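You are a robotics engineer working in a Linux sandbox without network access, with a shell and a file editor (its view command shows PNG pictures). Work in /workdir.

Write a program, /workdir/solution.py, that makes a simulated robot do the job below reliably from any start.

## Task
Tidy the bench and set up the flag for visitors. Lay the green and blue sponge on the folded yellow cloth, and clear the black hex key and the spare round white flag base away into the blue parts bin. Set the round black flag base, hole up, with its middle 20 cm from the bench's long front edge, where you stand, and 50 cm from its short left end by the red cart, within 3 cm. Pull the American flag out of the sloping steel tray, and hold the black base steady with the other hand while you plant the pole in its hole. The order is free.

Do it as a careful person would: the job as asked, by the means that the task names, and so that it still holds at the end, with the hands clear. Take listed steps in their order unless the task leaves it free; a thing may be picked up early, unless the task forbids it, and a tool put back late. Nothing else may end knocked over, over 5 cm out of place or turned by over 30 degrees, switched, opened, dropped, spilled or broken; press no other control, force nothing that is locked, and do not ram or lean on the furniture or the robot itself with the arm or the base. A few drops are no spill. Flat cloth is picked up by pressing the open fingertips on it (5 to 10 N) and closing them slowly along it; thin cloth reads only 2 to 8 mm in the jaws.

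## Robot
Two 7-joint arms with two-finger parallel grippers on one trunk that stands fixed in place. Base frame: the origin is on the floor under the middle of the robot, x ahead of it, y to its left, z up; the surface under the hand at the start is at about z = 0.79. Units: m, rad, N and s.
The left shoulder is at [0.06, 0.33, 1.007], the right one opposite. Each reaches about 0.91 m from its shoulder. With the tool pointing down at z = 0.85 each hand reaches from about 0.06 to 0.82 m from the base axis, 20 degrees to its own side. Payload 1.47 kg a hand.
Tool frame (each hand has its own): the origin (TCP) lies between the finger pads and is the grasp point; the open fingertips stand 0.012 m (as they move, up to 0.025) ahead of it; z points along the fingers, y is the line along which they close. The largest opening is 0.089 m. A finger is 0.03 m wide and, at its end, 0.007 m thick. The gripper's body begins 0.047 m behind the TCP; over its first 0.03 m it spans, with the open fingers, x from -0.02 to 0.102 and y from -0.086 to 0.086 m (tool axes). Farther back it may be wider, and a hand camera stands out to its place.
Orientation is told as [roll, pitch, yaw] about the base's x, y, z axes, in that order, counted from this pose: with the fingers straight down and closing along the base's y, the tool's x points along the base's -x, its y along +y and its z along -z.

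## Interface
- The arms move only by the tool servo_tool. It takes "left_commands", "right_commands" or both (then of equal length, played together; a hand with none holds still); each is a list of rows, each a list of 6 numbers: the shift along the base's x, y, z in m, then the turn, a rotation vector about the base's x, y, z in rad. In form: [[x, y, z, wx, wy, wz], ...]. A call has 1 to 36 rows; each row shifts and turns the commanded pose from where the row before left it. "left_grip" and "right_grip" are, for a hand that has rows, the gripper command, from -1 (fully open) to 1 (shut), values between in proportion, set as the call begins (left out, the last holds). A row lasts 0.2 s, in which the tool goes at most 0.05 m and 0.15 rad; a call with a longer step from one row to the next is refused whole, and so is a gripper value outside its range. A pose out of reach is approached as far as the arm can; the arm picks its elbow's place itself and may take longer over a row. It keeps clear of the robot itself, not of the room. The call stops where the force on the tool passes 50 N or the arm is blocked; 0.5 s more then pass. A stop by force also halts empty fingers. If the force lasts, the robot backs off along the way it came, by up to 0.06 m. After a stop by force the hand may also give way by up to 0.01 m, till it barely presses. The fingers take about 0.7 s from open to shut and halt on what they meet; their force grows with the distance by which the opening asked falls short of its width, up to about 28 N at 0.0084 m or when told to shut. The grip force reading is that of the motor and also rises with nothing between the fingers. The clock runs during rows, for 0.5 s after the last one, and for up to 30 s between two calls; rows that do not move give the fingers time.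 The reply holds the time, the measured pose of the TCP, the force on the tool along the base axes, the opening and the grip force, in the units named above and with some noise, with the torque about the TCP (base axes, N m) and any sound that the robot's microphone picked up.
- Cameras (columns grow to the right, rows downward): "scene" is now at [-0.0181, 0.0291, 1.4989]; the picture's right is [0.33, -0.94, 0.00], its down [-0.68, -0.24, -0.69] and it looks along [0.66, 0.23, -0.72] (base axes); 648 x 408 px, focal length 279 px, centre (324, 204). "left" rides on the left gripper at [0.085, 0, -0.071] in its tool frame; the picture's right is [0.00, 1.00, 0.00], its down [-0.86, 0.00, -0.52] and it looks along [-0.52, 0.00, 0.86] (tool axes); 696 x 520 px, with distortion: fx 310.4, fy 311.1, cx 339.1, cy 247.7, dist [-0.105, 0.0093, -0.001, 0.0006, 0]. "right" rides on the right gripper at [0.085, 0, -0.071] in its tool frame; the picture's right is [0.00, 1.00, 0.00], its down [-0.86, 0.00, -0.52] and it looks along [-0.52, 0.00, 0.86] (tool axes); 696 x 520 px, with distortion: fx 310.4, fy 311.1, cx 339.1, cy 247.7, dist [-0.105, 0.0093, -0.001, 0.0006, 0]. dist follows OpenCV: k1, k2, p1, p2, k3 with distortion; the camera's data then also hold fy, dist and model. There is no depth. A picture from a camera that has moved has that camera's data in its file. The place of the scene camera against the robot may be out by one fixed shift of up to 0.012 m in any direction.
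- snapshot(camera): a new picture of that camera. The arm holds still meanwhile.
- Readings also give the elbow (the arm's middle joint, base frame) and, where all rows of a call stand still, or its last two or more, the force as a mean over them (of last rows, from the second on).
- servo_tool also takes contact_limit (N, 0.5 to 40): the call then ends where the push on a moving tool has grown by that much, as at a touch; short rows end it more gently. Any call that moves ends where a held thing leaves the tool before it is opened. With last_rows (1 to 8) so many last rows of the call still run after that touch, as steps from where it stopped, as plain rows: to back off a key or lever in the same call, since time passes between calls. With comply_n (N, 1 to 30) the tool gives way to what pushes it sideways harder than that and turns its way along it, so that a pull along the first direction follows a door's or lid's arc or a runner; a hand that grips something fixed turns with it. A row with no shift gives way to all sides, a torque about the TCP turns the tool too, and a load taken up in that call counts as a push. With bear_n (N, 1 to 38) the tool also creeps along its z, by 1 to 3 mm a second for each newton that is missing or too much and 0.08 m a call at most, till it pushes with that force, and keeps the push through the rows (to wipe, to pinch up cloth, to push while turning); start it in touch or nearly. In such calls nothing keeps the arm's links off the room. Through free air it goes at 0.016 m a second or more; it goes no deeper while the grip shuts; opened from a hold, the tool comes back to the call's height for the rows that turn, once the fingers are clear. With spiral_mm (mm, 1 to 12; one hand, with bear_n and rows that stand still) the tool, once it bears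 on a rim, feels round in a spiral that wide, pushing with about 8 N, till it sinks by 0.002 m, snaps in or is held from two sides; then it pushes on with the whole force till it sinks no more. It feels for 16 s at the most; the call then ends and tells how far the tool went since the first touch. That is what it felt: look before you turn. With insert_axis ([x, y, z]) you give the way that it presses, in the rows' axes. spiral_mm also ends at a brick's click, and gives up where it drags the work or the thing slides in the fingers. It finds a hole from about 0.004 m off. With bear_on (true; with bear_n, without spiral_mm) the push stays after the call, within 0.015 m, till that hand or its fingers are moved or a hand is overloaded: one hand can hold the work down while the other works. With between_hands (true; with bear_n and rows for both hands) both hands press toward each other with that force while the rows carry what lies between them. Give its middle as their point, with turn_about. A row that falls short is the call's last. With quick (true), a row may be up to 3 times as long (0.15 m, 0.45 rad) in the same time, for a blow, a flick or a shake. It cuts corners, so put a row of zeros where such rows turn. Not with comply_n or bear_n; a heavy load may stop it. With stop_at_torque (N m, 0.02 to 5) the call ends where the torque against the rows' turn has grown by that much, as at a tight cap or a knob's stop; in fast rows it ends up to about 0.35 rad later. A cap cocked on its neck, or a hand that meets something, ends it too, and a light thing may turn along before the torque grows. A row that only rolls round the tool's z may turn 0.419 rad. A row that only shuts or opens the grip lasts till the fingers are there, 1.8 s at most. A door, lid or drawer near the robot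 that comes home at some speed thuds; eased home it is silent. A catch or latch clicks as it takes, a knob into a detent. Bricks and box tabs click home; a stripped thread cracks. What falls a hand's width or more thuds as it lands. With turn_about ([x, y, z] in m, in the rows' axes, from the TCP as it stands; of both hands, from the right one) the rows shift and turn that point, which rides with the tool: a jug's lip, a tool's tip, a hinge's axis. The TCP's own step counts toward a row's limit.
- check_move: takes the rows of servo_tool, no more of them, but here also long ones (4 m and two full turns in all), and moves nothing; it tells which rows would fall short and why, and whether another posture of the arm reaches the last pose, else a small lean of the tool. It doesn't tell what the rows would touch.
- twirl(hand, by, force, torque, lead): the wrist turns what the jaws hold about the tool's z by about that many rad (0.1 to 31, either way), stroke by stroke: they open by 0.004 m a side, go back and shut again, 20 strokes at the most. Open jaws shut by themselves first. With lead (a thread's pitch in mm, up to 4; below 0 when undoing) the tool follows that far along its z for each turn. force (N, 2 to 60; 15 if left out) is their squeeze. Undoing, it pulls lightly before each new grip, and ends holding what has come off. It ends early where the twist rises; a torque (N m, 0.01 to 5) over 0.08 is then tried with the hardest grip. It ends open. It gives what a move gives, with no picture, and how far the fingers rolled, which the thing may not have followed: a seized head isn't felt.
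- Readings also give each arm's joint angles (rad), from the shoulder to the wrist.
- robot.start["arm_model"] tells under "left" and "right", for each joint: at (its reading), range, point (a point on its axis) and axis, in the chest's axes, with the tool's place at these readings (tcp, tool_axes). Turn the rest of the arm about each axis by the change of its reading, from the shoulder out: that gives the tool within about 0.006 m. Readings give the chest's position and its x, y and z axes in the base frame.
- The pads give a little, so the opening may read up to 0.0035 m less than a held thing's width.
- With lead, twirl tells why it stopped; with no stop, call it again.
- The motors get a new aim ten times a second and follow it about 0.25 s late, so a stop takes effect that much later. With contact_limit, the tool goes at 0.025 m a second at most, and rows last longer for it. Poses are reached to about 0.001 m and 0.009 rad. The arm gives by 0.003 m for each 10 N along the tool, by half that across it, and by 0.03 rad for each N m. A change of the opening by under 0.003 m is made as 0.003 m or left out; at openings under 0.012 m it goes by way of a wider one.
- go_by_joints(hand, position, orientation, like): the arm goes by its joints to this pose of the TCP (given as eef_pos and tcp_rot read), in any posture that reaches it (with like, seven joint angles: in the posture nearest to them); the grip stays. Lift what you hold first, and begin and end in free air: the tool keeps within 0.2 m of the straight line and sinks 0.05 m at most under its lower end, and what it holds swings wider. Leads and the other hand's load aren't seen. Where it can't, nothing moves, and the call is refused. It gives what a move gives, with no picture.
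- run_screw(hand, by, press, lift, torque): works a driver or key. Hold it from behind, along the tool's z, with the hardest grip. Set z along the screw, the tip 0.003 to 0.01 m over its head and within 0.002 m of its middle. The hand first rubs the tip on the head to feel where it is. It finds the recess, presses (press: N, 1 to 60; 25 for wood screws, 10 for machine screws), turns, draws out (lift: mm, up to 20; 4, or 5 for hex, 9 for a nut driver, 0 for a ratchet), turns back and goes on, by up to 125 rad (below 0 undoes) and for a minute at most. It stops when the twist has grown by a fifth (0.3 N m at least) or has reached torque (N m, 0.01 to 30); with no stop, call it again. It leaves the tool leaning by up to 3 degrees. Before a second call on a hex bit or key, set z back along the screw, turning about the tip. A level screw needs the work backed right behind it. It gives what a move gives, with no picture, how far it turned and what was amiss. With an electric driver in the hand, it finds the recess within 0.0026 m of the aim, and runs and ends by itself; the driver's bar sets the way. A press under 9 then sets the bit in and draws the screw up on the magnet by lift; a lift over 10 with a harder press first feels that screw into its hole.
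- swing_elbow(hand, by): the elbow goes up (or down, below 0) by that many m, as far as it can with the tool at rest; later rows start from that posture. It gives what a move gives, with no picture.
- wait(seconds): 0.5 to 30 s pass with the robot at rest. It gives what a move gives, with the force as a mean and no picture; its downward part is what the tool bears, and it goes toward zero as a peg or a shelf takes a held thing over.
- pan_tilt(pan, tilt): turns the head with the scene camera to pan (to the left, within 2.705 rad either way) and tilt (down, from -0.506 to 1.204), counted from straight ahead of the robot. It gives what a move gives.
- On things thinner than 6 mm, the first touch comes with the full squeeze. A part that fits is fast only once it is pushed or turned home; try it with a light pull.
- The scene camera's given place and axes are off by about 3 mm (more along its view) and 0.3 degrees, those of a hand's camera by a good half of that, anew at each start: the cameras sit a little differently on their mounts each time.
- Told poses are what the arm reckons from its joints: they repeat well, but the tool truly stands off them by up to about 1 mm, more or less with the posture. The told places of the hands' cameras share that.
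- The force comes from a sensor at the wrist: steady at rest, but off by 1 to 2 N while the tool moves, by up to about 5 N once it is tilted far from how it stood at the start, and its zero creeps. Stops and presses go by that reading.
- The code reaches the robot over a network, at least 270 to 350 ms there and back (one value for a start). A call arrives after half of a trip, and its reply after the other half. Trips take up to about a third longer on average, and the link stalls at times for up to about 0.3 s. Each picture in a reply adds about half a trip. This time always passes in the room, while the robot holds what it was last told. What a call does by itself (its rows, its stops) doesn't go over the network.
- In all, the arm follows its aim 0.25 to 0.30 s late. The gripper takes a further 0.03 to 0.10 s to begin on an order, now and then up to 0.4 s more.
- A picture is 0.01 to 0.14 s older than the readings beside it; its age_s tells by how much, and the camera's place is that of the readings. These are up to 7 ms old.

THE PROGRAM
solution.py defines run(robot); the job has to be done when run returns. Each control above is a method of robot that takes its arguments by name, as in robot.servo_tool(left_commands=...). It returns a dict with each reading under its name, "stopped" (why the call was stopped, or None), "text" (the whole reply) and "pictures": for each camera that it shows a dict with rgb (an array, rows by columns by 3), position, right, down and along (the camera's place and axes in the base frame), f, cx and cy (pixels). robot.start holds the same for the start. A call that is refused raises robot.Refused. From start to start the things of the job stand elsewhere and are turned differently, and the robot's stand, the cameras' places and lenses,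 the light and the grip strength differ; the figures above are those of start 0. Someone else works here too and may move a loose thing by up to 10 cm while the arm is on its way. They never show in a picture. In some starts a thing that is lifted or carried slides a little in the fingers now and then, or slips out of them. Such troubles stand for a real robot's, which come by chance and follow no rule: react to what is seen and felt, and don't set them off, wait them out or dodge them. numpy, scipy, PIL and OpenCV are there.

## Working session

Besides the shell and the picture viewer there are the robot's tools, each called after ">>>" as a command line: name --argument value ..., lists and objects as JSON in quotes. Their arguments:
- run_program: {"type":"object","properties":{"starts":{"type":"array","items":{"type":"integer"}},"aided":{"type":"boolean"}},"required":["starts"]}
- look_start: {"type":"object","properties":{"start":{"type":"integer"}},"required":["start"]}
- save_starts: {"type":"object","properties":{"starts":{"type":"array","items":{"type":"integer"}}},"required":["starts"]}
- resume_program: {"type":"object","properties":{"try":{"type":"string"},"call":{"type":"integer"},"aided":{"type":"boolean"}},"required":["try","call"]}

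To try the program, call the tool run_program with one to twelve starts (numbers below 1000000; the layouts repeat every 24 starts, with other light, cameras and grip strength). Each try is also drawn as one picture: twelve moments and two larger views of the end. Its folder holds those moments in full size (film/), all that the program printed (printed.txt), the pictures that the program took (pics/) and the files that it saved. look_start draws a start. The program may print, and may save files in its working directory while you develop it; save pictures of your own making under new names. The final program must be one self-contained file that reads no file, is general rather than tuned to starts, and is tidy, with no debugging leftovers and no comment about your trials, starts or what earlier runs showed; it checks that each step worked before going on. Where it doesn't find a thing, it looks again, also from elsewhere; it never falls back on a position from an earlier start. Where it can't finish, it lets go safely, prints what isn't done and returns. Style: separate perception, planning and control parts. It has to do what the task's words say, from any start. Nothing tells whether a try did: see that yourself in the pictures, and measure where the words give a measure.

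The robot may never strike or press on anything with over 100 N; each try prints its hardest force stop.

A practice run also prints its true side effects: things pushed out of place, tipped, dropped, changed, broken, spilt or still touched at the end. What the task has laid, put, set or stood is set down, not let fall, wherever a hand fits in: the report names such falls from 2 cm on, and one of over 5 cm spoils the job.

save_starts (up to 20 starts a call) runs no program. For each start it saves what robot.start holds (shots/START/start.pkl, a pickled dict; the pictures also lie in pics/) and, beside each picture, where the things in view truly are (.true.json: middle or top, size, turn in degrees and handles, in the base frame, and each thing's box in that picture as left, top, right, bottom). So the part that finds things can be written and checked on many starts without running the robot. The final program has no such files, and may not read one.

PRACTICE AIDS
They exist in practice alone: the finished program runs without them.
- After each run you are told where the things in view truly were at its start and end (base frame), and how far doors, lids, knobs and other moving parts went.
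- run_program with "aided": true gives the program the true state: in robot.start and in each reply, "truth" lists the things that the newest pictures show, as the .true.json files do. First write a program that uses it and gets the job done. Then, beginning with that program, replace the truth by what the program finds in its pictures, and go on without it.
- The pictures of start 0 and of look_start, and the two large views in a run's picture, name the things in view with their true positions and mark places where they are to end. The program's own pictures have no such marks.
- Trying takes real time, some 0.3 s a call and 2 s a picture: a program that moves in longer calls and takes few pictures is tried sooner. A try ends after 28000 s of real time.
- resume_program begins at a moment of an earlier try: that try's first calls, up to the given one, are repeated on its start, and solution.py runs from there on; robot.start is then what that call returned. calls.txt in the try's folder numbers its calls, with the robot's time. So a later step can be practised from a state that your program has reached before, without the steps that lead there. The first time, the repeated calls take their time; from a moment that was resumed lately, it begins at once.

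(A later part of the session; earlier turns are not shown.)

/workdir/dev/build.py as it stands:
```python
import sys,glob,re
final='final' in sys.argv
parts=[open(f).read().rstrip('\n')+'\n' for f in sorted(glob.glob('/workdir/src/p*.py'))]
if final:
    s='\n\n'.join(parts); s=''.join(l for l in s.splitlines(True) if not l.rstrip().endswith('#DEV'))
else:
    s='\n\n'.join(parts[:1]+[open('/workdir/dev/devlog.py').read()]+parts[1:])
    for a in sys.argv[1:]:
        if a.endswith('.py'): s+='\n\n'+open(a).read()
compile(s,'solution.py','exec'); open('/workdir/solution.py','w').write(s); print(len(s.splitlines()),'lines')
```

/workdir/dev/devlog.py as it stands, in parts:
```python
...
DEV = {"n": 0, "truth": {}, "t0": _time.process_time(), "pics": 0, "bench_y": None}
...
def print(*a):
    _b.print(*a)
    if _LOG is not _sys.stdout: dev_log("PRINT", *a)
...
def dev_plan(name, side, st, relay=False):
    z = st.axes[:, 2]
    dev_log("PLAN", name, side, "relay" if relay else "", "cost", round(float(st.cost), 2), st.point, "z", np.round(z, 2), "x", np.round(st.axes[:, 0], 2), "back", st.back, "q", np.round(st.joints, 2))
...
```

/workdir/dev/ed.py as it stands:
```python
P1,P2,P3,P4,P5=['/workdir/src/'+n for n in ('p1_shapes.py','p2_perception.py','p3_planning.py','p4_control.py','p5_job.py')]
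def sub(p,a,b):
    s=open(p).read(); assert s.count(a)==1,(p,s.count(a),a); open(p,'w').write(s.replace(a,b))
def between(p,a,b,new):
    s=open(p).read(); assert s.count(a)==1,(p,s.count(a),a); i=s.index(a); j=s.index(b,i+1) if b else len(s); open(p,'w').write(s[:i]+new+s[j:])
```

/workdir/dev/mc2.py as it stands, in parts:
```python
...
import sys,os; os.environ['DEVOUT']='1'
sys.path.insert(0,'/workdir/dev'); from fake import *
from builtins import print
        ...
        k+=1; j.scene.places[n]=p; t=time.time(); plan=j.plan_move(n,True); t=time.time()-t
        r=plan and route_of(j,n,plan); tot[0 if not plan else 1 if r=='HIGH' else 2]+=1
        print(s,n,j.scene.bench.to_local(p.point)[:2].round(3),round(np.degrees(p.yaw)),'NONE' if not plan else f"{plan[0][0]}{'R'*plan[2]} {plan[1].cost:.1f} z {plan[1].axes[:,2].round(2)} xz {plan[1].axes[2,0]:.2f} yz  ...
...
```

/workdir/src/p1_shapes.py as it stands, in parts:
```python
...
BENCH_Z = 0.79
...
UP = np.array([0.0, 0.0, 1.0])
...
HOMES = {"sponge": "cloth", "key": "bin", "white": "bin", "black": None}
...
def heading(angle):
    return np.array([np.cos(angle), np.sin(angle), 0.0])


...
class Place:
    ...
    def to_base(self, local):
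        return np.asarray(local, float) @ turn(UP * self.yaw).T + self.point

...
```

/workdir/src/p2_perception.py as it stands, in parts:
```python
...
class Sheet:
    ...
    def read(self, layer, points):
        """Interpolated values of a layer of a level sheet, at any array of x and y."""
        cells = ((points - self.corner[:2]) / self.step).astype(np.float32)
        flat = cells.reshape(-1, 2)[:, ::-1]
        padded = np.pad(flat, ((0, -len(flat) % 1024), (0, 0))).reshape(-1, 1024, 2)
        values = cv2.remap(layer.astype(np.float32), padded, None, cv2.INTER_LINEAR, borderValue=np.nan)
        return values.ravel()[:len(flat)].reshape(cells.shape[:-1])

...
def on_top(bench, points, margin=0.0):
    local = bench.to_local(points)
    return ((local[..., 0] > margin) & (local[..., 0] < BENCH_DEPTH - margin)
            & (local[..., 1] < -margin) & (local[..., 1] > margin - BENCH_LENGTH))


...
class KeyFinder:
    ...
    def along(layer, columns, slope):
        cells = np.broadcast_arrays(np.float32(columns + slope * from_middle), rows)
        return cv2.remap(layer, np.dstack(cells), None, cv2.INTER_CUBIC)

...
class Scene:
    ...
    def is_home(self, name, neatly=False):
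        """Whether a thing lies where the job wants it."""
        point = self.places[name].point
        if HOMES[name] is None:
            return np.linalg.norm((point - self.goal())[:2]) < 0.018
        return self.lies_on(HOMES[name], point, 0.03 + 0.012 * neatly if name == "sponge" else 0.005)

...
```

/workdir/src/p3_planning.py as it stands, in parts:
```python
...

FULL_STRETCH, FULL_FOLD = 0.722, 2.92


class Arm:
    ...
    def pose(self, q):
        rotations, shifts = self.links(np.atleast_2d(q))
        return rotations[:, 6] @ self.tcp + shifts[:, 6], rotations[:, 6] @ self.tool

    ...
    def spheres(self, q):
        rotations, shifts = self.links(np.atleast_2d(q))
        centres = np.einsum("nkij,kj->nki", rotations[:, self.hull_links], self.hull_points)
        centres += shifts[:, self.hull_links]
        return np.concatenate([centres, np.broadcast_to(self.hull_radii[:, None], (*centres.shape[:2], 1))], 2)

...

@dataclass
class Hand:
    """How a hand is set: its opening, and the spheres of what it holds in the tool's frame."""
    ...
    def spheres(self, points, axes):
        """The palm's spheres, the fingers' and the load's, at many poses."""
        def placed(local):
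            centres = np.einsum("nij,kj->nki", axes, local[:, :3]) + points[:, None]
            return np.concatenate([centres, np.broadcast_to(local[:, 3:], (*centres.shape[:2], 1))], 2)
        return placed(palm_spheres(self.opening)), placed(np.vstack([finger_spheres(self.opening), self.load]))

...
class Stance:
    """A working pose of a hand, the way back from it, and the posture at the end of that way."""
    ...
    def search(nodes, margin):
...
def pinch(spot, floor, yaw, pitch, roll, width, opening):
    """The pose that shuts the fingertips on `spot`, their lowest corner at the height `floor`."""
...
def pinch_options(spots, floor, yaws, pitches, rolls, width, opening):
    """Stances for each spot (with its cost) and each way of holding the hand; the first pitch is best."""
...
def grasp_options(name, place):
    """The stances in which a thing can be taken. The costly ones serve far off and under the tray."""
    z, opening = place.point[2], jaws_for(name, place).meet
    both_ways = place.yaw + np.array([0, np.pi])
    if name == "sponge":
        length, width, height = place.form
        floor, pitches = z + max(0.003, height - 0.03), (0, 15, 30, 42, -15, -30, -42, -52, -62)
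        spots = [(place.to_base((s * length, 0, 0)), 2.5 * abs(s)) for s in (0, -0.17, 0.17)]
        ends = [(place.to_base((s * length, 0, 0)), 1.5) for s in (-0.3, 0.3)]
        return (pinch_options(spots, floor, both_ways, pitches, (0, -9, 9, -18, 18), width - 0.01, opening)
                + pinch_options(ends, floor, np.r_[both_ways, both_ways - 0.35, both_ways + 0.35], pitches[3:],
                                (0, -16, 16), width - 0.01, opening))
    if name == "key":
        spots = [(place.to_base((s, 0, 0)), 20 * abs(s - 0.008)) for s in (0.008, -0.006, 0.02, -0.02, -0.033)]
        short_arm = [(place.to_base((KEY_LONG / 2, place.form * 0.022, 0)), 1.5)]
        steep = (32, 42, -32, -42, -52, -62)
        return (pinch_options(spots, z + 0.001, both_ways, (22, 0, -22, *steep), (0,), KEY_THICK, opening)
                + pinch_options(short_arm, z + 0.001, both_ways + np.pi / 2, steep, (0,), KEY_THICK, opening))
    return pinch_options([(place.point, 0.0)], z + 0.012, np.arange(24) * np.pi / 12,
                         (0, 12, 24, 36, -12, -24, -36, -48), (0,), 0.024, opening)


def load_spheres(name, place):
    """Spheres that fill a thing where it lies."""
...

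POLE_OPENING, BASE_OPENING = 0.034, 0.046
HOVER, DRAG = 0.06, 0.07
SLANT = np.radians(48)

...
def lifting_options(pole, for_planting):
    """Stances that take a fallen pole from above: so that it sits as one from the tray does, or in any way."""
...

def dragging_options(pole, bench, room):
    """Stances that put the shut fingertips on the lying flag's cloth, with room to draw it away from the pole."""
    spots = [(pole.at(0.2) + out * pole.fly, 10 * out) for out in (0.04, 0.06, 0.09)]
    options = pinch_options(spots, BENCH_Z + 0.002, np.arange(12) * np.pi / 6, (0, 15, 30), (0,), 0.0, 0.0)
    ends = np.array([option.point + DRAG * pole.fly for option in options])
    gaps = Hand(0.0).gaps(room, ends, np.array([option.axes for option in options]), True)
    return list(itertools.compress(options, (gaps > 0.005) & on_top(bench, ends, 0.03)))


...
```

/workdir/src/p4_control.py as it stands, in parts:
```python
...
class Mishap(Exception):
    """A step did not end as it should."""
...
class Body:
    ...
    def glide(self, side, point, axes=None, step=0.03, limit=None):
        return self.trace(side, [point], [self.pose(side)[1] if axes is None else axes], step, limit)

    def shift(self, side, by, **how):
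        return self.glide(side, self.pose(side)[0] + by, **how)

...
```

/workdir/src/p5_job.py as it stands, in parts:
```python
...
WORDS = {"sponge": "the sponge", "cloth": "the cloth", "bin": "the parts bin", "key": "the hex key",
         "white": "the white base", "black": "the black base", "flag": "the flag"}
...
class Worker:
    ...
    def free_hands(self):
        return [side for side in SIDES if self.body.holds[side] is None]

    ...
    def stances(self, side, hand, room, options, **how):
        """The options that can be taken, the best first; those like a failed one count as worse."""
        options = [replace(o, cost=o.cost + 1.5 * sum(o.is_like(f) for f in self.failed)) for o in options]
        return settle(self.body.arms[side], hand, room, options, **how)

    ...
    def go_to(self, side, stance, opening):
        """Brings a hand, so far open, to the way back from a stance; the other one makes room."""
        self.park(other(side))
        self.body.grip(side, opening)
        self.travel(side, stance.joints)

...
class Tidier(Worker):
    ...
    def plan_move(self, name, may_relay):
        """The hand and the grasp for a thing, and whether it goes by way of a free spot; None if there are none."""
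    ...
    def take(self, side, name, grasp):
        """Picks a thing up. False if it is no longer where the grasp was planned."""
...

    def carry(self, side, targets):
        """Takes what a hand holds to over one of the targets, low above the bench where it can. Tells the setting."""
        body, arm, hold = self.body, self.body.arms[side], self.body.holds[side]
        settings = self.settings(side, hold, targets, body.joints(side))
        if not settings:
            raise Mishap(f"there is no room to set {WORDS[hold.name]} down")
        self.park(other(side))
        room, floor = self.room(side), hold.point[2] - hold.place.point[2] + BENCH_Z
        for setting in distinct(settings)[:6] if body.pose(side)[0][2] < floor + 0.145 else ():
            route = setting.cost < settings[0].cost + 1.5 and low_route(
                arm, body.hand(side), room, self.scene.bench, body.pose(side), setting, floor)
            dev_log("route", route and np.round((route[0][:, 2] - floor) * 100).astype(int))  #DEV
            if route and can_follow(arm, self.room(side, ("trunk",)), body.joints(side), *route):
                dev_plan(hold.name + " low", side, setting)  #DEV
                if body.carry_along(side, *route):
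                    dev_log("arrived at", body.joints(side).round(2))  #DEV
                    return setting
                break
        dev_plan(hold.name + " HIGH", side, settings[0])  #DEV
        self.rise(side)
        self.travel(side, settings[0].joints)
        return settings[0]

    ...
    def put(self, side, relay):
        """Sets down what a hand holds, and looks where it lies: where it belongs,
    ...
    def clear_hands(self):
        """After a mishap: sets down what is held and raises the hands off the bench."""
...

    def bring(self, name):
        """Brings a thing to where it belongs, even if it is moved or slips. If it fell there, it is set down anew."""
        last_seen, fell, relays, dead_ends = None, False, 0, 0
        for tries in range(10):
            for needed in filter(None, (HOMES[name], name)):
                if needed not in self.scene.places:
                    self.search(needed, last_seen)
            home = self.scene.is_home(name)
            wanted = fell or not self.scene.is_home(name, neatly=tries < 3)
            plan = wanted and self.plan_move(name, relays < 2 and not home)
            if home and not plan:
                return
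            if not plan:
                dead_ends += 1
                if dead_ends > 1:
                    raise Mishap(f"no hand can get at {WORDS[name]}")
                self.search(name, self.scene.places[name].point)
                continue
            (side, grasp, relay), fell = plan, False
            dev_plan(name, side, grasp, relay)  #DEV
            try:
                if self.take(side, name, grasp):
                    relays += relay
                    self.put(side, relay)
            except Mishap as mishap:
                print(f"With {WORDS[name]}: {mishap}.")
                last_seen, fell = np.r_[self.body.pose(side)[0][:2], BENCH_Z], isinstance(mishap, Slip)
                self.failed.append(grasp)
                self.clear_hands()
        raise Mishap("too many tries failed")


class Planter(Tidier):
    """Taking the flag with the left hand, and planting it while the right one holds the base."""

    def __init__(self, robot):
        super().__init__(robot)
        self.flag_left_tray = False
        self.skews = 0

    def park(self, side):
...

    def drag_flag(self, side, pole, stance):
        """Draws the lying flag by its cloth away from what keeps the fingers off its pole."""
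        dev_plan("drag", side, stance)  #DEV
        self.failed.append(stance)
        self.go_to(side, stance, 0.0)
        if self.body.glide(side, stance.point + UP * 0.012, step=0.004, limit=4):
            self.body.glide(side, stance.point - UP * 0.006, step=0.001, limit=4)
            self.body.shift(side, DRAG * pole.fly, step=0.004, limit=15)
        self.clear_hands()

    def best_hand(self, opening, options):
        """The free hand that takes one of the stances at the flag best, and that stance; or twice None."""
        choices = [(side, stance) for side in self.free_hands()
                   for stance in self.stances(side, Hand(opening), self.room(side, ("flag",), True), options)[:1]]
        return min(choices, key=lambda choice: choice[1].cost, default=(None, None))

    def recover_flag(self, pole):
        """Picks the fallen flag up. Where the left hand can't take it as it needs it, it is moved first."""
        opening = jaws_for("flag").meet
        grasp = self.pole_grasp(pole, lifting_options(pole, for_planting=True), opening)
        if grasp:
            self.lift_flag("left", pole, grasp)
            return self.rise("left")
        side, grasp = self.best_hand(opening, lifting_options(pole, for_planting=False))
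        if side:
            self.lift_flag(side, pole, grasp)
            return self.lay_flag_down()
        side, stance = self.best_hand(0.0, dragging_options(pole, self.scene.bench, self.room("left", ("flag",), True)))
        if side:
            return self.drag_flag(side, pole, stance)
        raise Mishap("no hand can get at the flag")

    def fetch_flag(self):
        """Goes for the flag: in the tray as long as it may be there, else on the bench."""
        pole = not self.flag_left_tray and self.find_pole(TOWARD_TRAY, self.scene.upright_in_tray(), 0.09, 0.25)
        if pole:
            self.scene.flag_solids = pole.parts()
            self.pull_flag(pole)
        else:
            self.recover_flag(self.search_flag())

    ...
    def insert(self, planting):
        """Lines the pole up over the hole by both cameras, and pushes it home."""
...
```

View /workdir/runs/043_start11/film.png

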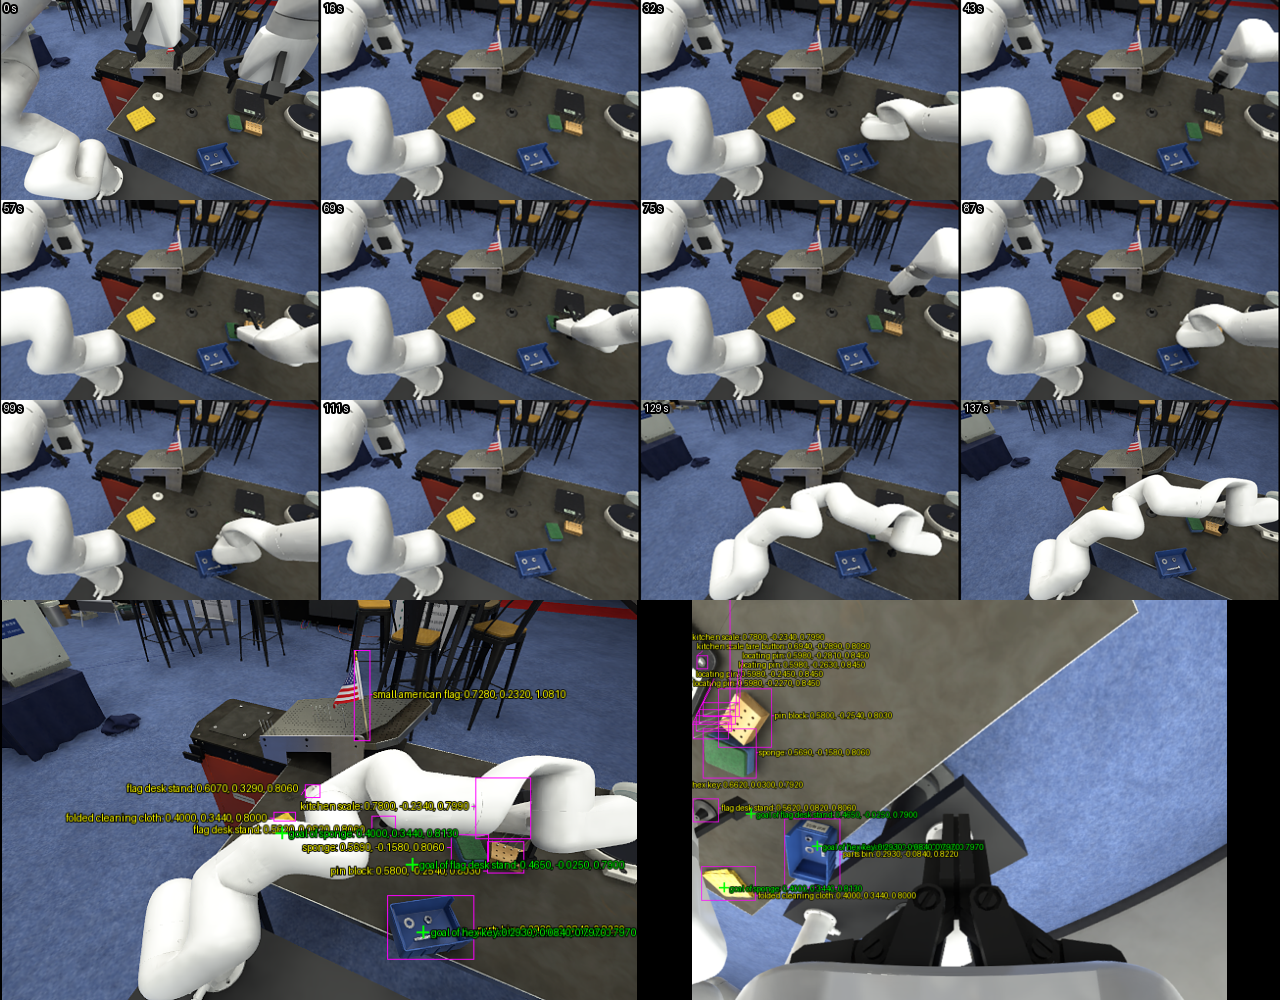

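```bash
cd /workdir; cat > /tmp/e5.py <<'E'
import sys; sys.path.insert(0,'/workdir/dev')
from ed import *
between(P3,'''        floor, pitches = z + max''','''    if name == "key":
        spots = [(place.to_base((s, 0''','''        spots = [(place.to_base((s * length, 0, 0)), 2.5 * abs(s)) for s in (0, -0.17, 0.17)]
        return pinch_options(spots, z + max(0.003, height - 0.03), both_ways,
                             (0, 15, 30, 42, -15, -30, -42, -52), (0, -9, 9, -18, 18), width - 0.01, opening)
''')
sub(P3,"POLE_OPENING, BASE_OPENING = 0.034, 0.046\nHOVER, DRAG = 0.06, 0.07\n","POLE_OPENING, BASE_OPENING = 0.034, 0.046\nHOVER = 0.06\n")
sub(P3,"FULL_STRETCH, FULL_FOLD = 0.722, 2.92\n","FULL_STRETCH, FULL_FOLD = 0.722, 2.92\nDRAG = 0.07\n")
sub(P3,'''@dataclass
class Hold:''','''def sponge_drag_options(place, bench, room):
    """Stances that press the shut fingertips on the sponge; each one's target is a free way toward the front."""
    leans = np.radians([(30, 0), (-42, 0), (-52, 0), (-62, 0), (0, 50), (0, -50), (0, 66), (0, -66)])
    options = []
    for aside in (-0.3, 0.0, 0.3, 0.7, 1.1):
        way = -DRAG * heading(bench.yaw + aside)
        passed = np.array([load_spheres("sponge", replace(place, point=place.point + t * way)) for t in (0.5, 1)])
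        if room.gaps(passed).min() > 0.003 and on_top(bench, place.point + way, 0.25):
            for share, yaw, lean in itertools.product((0.1, 0.3), np.arange(24) * np.pi / 12, leans):
                point, axes = pinch(place.point + share * way, place.point[2] + place.form[2] - 0.007, yaw, *lean, 0, 0)
                options.append(Stance(point, axes, way + UP * 0.02, abs(aside - 0.2) + np.abs(lean).max(), way))
    gaps = [Hand(0.0).gaps(room, np.array([o.point + UP * 0.02, o.point + o.target]), np.array([o.axes] * 2), True)
            for o in options]
    return [option for option, gap in zip(options, gaps) if gap.min() > 0.004]


@dataclass
class Hold:''')
sub(P3,"def dragging_options(pole","def flag_drag_options(pole")
sub(P3,'''    options = pinch_options(spots, BENCH_Z + 0.002, np.arange(12) * np.pi / 6, (0, 15, 30), (0,), 0.0, 0.0)
    ends = np.array([option.point + DRAG * pole.fly for option in options])
''','''    options = [replace(option, target=DRAG * pole.fly) for option in
               pinch_options(spots, BENCH_Z + 0.002, np.arange(12) * np.pi / 6, (0, 15, 30), (0,), 0.0, 0.0)]
    ends = np.array([option.point + option.target for option in options])
''')
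between(P5,"    def drag_flag(self","    def recover_flag",'')
sub(P5,'''        side, grasp = self.best_hand(opening, lifting_options(pole, for_planting=False))
''','''        side, grasp = self.best_hand("flag", opening, lifting_options(pole, for_planting=False))
''')
between(P5,'''        side, stance = self.best_hand(0.0, dragging''','''    def fetch_flag''','''        if not self.drag("flag", flag_drag_options(pole, self.scene.bench, self.room("left", ("flag",), True))):
            raise Mishap("no hand can get at the flag")

''')
sub(P5,'''    def carry(self, side, targets):''','''    def best_hand(self, name, opening, options):
        """The free hand that takes one of the stances at a thing best, and that stance; or twice None."""
        choices = [(side, stance) for side in self.free_hands()
                   for stance in self.stances(side, Hand(opening), self.room(side, (name,), True), options)[:1]]
        return min(choices, key=lambda choice: choice[1].cost, default=(None, None))

    def drag(self, name, options):
        """Presses the shut fingertips on a thing that they can't get round, and draws it along. False if none can."""
        side, stance = self.best_hand(name, 0.0, options)
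        if side is None:
            return False
        dev_plan("drag", side, stance)  #DEV
        self.failed.append(stance)
        self.go_to(side, stance, 0.0)
        if self.body.glide(side, stance.point + UP * 0.018, step=0.004, limit=4):
            self.body.glide(side, stance.point - UP * 0.006, step=0.001, limit=3.5)
            self.body.shift(side, stance.target, step=0.004, limit=8)
        self.body.glide(side, stance.point + stance.target + UP * stance.back[2], step=0.005, limit=6)
        return True

    def drag_out(self, name):
        """Draws the sponge toward the front, if that is what lies out of reach. Tells whether it was tried."""
        place, room = self.scene.places[name], self.room("left", (name,), True)
        return name == "sponge" and self.drag(name, sponge_drag_options(place, self.scene.bench, room))

    def carry(self, side, targets):''')
between(P5,"    def bring(self, name):","class Planter",'''    def bring(self, name):
        """Brings a thing to where it belongs, even if it is moved or slips. If it fell there, it is set down anew."""
        last_seen, fell, relays, dead_ends = None, False, 0, 0
        for tries in range(12):
            for needed in filter(None, (HOMES[name], name)):
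                if needed not in self.scene.places:
                    self.search(needed, last_seen)
            home = self.scene.is_home(name)
            wanted = fell or not self.scene.is_home(name, neatly=tries < 3)
            plan = wanted and self.plan_move(name, relays < 2 and not home)
            if home and not plan:
                return
            dragged = not home and (not plan or plan[1].cost > 4 and tries < 4) and self.drag_out(name)
            if dragged or not plan:
                dead_ends += not dragged
                if dead_ends > 1:
                    raise Mishap(f"no hand can get at {WORDS[name]}")
                self.search(name, self.scene.places[name].point)
                continue
            (side, grasp, relay), fell = plan, False
            dev_plan(name, side, grasp, relay)  #DEV
            try:
                if self.take(side, name, grasp):
                    relays += relay
                    self.put(side, relay)
            except Mishap as mishap:
                print(f"With {WORDS[name]}: {mishap}.")
                last_seen, fell = np.r_[self.body.pose(side)[0][:2], BENCH_Z], isinstance(mishap, Slip)
                self.failed.append(grasp)
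                self.clear_hands()
        raise Mishap("too many tries failed")


''')
E
python3 /tmp/e5.py; python3 dev/build.py; python3 - <<'E'
s=open('/workdir/dev/mc2.py').read()
s=s.replace("        r=plan and route_of","""        if n=='sponge' and (not plan or plan[1].cost>4):
            t2=time.time(); sd,st=j.best_hand(n,0.0,sponge_drag_options(p,j.scene.bench,j.room('left',(n,),True)))
            print('     DRAG',sd,st and (round(st.cost,1),st.axes[:,2].round(2),st.axes[:,0].round(2),st.target.round(2),j.room(sd,(n,),True).gaps(j.body.arms[sd].spheres(st.joints)[:,1:]-(0,0,0.02,0)).round(3)),round(time.time()-t2,1))
        r=plan and route_of""")
open('/workdir/dev/mc2.py','w').write(s)
E
(OMP_NUM_THREADS=1 timeout 560 python3 dev/mc2.py sponge 6 0 1 2 4 9 10 > /tmp/mc_a.txt 2>&1 &) ; (OMP_NUM_THREADS=1 timeout 280 python3 dev/mc2.py white 4 0 2 3 4 7 10 ;OMP_NUM_THREADS=1 timeout 280 python3 dev/mc2.py black 3 0 2 4 10 11)> /tmp/mc_b.txt 2>&1; sleep 5; cat /tmp/mc_a.txt /tmp/mc_b.txt
```

```text
2644 lines
0 sponge [ 0.54  -0.455] -165 l 1.6 z [ 0.65  0.17 -0.74] xz 0.67 yz 0.00 back 0.11 low 1.4s
0 sponge [ 0.404 -0.325] 149 l 1.7 z [ 0.43 -0.26 -0.87] xz -0.50 yz 0.00 back 0.11 low 1.3s
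     DRAG left (np.float64(1.1), array([ 0.54,  0.54, -0.64]), array([ 0.71, -0.71,  0.  ]), array([-0.07, -0.02, -0.  ]), array([0.05], dtype=float32)) 1.4
0 sponge [ 0.533 -0.345] 16 l 4.1 z [ 0.59  0.33 -0.73] xz -0.67 yz 0.12 back 0.04 low 1.3s
     DRAG None None 0.0
0 sponge [ 0.606 -0.324] -179 NONE 1.9s
     DRAG None None 0.0
0 sponge [ 0.589 -0.512] 83 NONE 2.0s
0 sponge [ 0.466 -0.419] -170 l 0.8 z [ 0.49  0.09 -0.87] xz -0.50 yz 0.00 back 0.11 low 1.7s
     DRAG None None 0.0
1 sponge [ 0.609 -0.445] -28 NONE 1.9s
     DRAG None None 0.0
1 sponge [ 0.582 -0.422] 18 r 4.9 z [ 0.69  0.39 -0.61] xz 0.79 yz -0.10 back 0.11 low 1.1s
1 sponge [ 0.406 -0.339] 14 l 0.9 z [ 0.49  0.12 -0.87] xz -0.50 yz 0.00 back 0.11 low 1.6s
1 sponge [ 0.5   -0.488] -35 r 1.8 z [ 0.49 -0.15 -0.86] xz -0.50 yz 0.14 back 0.11 low 1.8s
1 sponge [ 0.445 -0.457] 90 r 1.3 z [ 0.16  0.26 -0.95] xz -0.26 yz -0.15 back 0.11 low 2.2s
1 sponge [ 0.462 -0.404] 173 l 1.5 z [ 0.5  -0.06 -0.87] xz -0.50 yz 0.00 back 0.11 low 1.9s
2 sponge [ 0.458 -0.448] 113 l 0.3 z [ 0.  0. -1.] xz 0.00 yz 0.00 back 0.11 low 1.8s
2 sponge [ 0.42  -0.376] 82 l 0.8 z [ 0.07  0.5  -0.87] xz -0.50 yz 0.00 back 0.11 low 1.6s
2 sponge [ 0.441 -0.507] -81 l 0.0 z [ 0.  0. -1.] xz 0.00 yz 0.00 back 0.11 low 2.3s
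2 sponge [ 0.545 -0.385] -126 l 1.3 z [ 0.29  0.4  -0.87] xz -0.50 yz 0.00 back 0.11 low 1.6s
     DRAG left (np.float64(1.0), array([-0.2 ,  0.74, -0.64]), array([0.97, 0.26, 0.  ]), array([-0.07, -0.02, -0.  ]), array([0.051], dtype=float32)) 2.0
2 sponge [ 0.495 -0.359] -28 NONE 2.1s
2 sponge [ 0.486 -0.475] -55 l 0.0 z [ 0.  0. -1.] xz 0.00 yz 0.00 back 0.11 low 1.6s
     DRAG None None 0.0
4 sponge [ 0.607 -0.397] 171 NONE 1.7s
4 sponge [ 0.418 -0.374] -44 l 2.6 z [ 0.56 -0.55 -0.62] xz 0.79 yz 0.00 back 0.11 low 1.3s
     DRAG left (np.float64(1.1), array([ 0.74, -0.2 , -0.64]), array([0.26, 0.97, 0.  ]), array([-0.07, -0.02, -0.  ]), array([0.011], dtype=float32)) 1.9
4 sponge [ 0.576 -0.478] 134 l 6.8 z [ 0.66 -0.25 -0.71] xz -0.67 yz 0.23 back 0.04 low 2.6s
     DRAG left (np.float64(1.1), array([ 0.38,  0.66, -0.64]), array([ 0.87, -0.5 ,  0.  ]), array([-0.07, -0.02, -0.  ]), array([0.074], dtype=float32)) 1.3
4 sponge [ 0.495 -0.331] 174 NONE 1.8s
4 sponge [ 0.439 -0.374] 74 l 1.6 z [ 0.29  0.43 -0.86] xz -0.50 yz -0.14 back 0.11 low 1.2s
     DRAG None None 0.0
4 sponge [ 0.607 -0.36 ] -132 NONE 1.8s
9 sponge [ 0.591 -0.451] 37 r 2.2 z [ 0.63  0.48 -0.62] xz 0.79 yz 0.00 back 0.11 low 1.6s
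     DRAG left (np.float64(2.7), array([ 0.65,  0.65, -0.41]), array([ 0.71, -0.71,  0.  ]), array([-0.07, -0.02, -0.  ]), array([0.046], dtype=float32)) 0.6
9 sponge [ 0.571 -0.348] 150 NONE 1.8s
9 sponge [ 0.496 -0.404] -157 l 1.3 z [ 0.46  0.2  -0.87] xz -0.50 yz 0.00 back 0.11 low 1.5s
9 sponge [ 0.401 -0.321] 174 l 0.9 z [ 0.5  -0.05 -0.87] xz -0.50 yz 0.00 back 0.11 low 1.5s
9 sponge [ 0.573 -0.444] 74 r 3.3 z [ 0.5   0.63 -0.59] xz 0.79 yz 0.19 back 0.11 low 1.1s
9 sponge [ 0.466 -0.342] -79 r 3.0 z [ 0.19  0.68 -0.71] xz -0.67 yz -0.23 back 0.11 low 1.9s
     DRAG None None 0.0
10 sponge [ 0.61 -0.47] 118 NONE 2.0s
10 sponge [ 0.433 -0.397] -131 r 2.6 z [ 0.44  0.5  -0.74] xz 0.67 yz 0.00 back 0.11 low 2.4s
     DRAG None None 1.4
10 sponge [ 0.527 -0.339] 118 NONE 2.3s
     DRAG None None 0.0
10 sponge [ 0.605 -0.485] 88 NONE 2.1s
     DRAG None None 0.0
10 sponge [ 0.588 -0.446] 169 NONE 2.1s
     DRAG right (np.float64(5.3), array([ 0.76,  0.44, -0.47]), array([0.41, 0.23, 0.88]), array([-0.07, -0.02, -0.  ]), array([0.009], dtype=float32)) 3.6
10 sponge [ 0.514 -0.443] -78 NONE 2.1s
none/high/low [13, 0, 23]
0 white [ 0.362 -0.102] 149 l 0.3 z [ 0.18  0.1  -0.98] xz -0.21 yz 0.00 back 0.11 low 6.6s
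0 white [ 0.378 -0.088] 15 l 0.6 z [ 0.18  0.1  -0.98] xz -0.21 yz 0.00 back 0.11 low 4.0s
0 white [ 0.39  -0.212] -170 l 0.7 z [ 0.35  0.2  -0.91] xz -0.41 yz 0.00 back 0.11 low 2.8s
0 white [ 0.372 -0.142] 53 l 0.4 z [ 0.18  0.1  -0.98] xz -0.21 yz 0.00 back 0.11 low 4.7s
2 white [ 0.369 -0.162] 82 l 0.4 z [ 0.15 -0.15 -0.98] xz -0.21 yz 0.00 back 0.11 low 5.1s
2 white [ 0.392 -0.071] -10 l 1.0 z [ 0.39  0.11 -0.91] xz -0.41 yz 0.00 back 0.11 low 2.9s
2 white [ 0.38  -0.082] 65 l 0.7 z [ 0.39 -0.11 -0.91] xz -0.41 yz 0.00 back 0.11 low 4.1s
2 white [ 0.394 -0.184] -102 l 0.7 z [ 0.39 -0.11 -0.91] xz -0.41 yz 0.00 back 0.11 low 2.2s
3 white [ 0.369 -0.264] 108 l 0.4 z [ 0.15 -0.15 -0.98] xz -0.21 yz 0.00 back 0.11 low 9.0s
3 white [ 0.371 -0.22 ] 6 l 0.4 z [ 0.18 -0.1  -0.98] xz -0.21 yz 0.00 back 0.11 low 7.1s
3 white [ 0.397 -0.305] 58 l 0.9 z [ 0.35  0.2  -0.91] xz -0.41 yz 0.00 back 0.11 low 6.1s
3 white [ 0.39  -0.122] 80 l 0.7 z [ 0.35 -0.2  -0.91] xz -0.41 yz 0.00 back 0.11 low 3.2s
4 white [ 0.368 -0.16 ] -44 l 0.3 z [ 0.18 -0.1  -0.98] xz -0.21 yz 0.00 back 0.11 low 5.5s
4 white [ 0.397 -0.059] 154 l 1.4 z [ 0.35  0.2  -0.91] xz -0.41 yz 0.00 back 0.11 low 1.5s
4 white [ 0.378 -0.16 ] 74 l 0.6 z [ 0.39 -0.11 -0.91] xz -0.41 yz 0.00 back 0.11 low 4.4s
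4 white [ 0.382 -0.136] 97 l 0.6 z [ 0.41  0.   -0.91] xz -0.41 yz 0.00 back 0.11 low 3.6s
7 white [ 0.383 -0.246] 134 l 0.7 z [ 0.29 -0.29 -0.91] xz -0.41 yz 0.00 back 0.11 low 6.4s
7 white [ 0.361 -0.1  ] 107 l 0.3 z [ 0.18 -0.1  -0.98] xz -0.21 yz 0.00 back 0.11 low 7.6s
7 white [ 0.385 -0.205] 2 l 0.7 z [ 0.35 -0.2  -0.91] xz -0.41 yz 0.00 back 0.11 low 3.4s
7 white [ 0.376 -0.158] -164 l 0.5 z [ 0.18 -0.1  -0.98] xz -0.21 yz 0.00 back 0.11 low 5.8s
10 white [ 0.375 -0.186] -131 l 0.5 z [ 0.18  0.1  -0.98] xz -0.21 yz 0.00 back 0.11 low 5.0s
10 white [ 0.374 -0.076] -99 l 0.4 z [ 0.18  0.1  -0.98] xz -0.21 yz 0.00 back 0.11 low 3.3s
10 white [ 0.375 -0.26 ] 133 l 0.6 z [ 0.39  0.11 -0.91] xz -0.41 yz 0.00 back 0.11 low 6.4s
10 white [ 0.374 -0.26 ] -42 l 0.5 z [ 0.18 -0.1  -0.98] xz -0.21 yz 0.00 back 0.11 low 6.2s
none/high/low [0, 0, 24]
0 black [ 0.444 -0.446] -165 l 0.6 z [ 0.35  0.2  -0.91] xz -0.41 yz 0.00 back 0.11 low 1.2s
0 black [ 0.382 -0.337] 149 l 0.6 z [ 0.39  0.11 -0.91] xz -0.41 yz 0.00 back 0.11 low 1.3s
0 black [ 0.441 -0.354] 16 l 0.9 z [ 0.29  0.51 -0.81] xz -0.59 yz 0.00 back 0.11 low 1.1s
2 black [ 0.406 -0.44 ] 113 l 0.1 z [ 0.  0. -1.] xz 0.00 yz 0.00 back 0.11 low 1.9s
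2 black [ 0.389 -0.38 ] 82 l 0.4 z [ 0.    0.21 -0.98] xz -0.21 yz 0.00 back 0.11 low 1.2s
2 black [ 0.399 -0.489] -81 l 0.0 z [ 0.  0. -1.] xz 0.00 yz 0.00 back 0.11 low 2.2s
4 black [ 0.474 -0.398] 171 l 0.9 z [ 0.42  0.42 -0.81] xz -0.59 yz 0.00 back 0.11 low 1.0s
4 black [ 0.388 -0.379] -44 l 0.4 z [ 0.2   0.05 -0.98] xz -0.21 yz 0.00 back 0.11 low 1.2s
4 black [ 0.46  -0.465] 134 l 0.6 z [ 0.39  0.11 -0.91] xz -0.41 yz 0.00 back 0.11 low 1.1s
10 black [ 0.476 -0.458] 118 r 2.6 z [ 0.72  0.19 -0.67] xz 0.74 yz 0.00 back 0.11 low 1.1s
10 black [ 0.395 -0.397] -131 r 1.0 z [ 0.51  0.29 -0.81] xz -0.59 yz 0.00 back 0.11 low 4.2s
10 black [ 0.449 -0.332] -27 NONE 1.5s
11 black [ 0.442 -0.426] 4 l 0.6 z [ 0.29  0.29 -0.91] xz -0.41 yz 0.00 back 0.11 low 1.6s
11 black [ 0.459 -0.366] 4 l 0.9 z [ 0.29  0.51 -0.81] xz -0.59 yz 0.00 back 0.11 low 1.1s
11 black [ 0.462 -0.39 ] 173 r 0.9 z [ 0.2   0.35 -0.91] xz -0.41 yz 0.00 back 0.11 low 1.4s
none/high/low [1, 0, 14]
```

```bash
cd /workdir; wc -l src/*; ls dev; ls runs | tail -5; grep -n "sponge_drag_options" -A48 src/p3_planning.py | head -120
```

```text
   237 src/p1_shapes.py
   730 src/p2_perception.py
   647 src/p3_planning.py
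   141 src/p4_control.py
   818 src/p5_job.py
  2573 total
base.py
build.py
cam.py
devlog.py
ed.py
exp1.py
exp10.py
exp11.py
exp12.py
exp13.py
exp14.py
exp2.py
exp3.py
exp4.py
exp5.py
exp6.py
exp7.py
exp8.py
exp9.py
exp_args.json
fake.py
fallen.py
kin.py
lg.sh
mc.py
mc2.py
mont.py
overlay.py
reg.py
reg2.py
reg2all.sh
regall.sh
replay.py
show.py
sum.py
t_base.py
t_base2.py
t_fallen.py
t_flag.py
t_gap.py
t_hover.py
t_near.py
t_near2.py
t_plant.py
t_pole.py
t_survey.py
test_plan.py
test_start.py
039_start74
040_start74
041_start74
042_start74
043_start11
445:def sponge_drag_options(place, bench, room):
446-    """Stances that press the shut fingertips on the sponge; each one's target is a free way toward the front."""
447-    leans = np.radians([(30, 0), (-42, 0), (-52, 0), (-62, 0), (0, 50), (0, -50), (0, 66), (0, -66)])
448-    options = []
449-    for aside in (-0.3, 0.0, 0.3, 0.7, 1.1):
450-        way = -DRAG * heading(bench.yaw + aside)
451-        passed = np.array([load_spheres("sponge", replace(place, point=place.point + t * way)) for t in (0.5, 1)])
452-        if room.gaps(passed).min() > 0.003 and on_top(bench, place.point + way, 0.25):
453-            for share, yaw, lean in itertools.product((0.1, 0.3), np.arange(24) * np.pi / 12, leans):
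454-                point, axes = pinch(place.point + share * way, place.point[2] + place.form[2] - 0.007, yaw, *lean, 0, 0)
455-                options.append(Stance(point, axes, way + UP * 0.02, abs(aside - 0.2) + np.abs(lean).max(), way))
456-    gaps = [Hand(0.0).gaps(room, np.array([o.point + UP * 0.02, o.point + o.target]), np.array([o.axes] * 2), True)
457-            for o in options]
458-    return [option for option, gap in zip(options, gaps) if gap.min() > 0.004]
459-
460-
461-@dataclass
462-class Hold:
463-    """A thing in a hand: where it lay, and the pose and the opening with which it was taken."""
464-    name: str
465-    place: Place
466-    point: np.ndarray
467-    axes: np.ndarray
468-    width: float = 0.0
469-
470-    def spheres(self):
471-        spheres = load_spheres(self.name, self.place)
472-        return np.c_[(spheres[:, :3] - self.point) @ self.axes, spheres[:, 3]]
473-
474-    def setting_options(self, targets):
475-        """Stances that put the thing, as level as it lay, at each place (with its cost)."""
476-        options = []
477-        for target, cost in targets:
478-            spin = turn(UP * (target.yaw - self.place.yaw))
479-            point = target.point + spin @ (self.point - self.place.point)
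480-            options.append(Stance(point, spin @ self.axes, UP * 0.12, cost, target))
481-        return options
482-
483-
484-def spots_near(point, reach, cost):
485-    """The point itself, and at a cost others round it; each with every turn."""
486-    spots = [(point, 0.0)] + [(point + step, cost) for step in ring(reach, 0, 4)]
487-    return [(Place(spot, yaw), extra) for spot, extra in spots for yaw in np.arange(18) * np.pi / 9]
488-
489-
490-def spots_in_bin(name, bin_place):
491-    if name == "key":
492-        return [(Place(bin_place.to_base((0.004 + s, 0, z)), bin_place.yaw + flip), 40 * abs(s) + cost)
493-                for s in (0, -0.006, 0.006) for flip in (0, np.pi)
```

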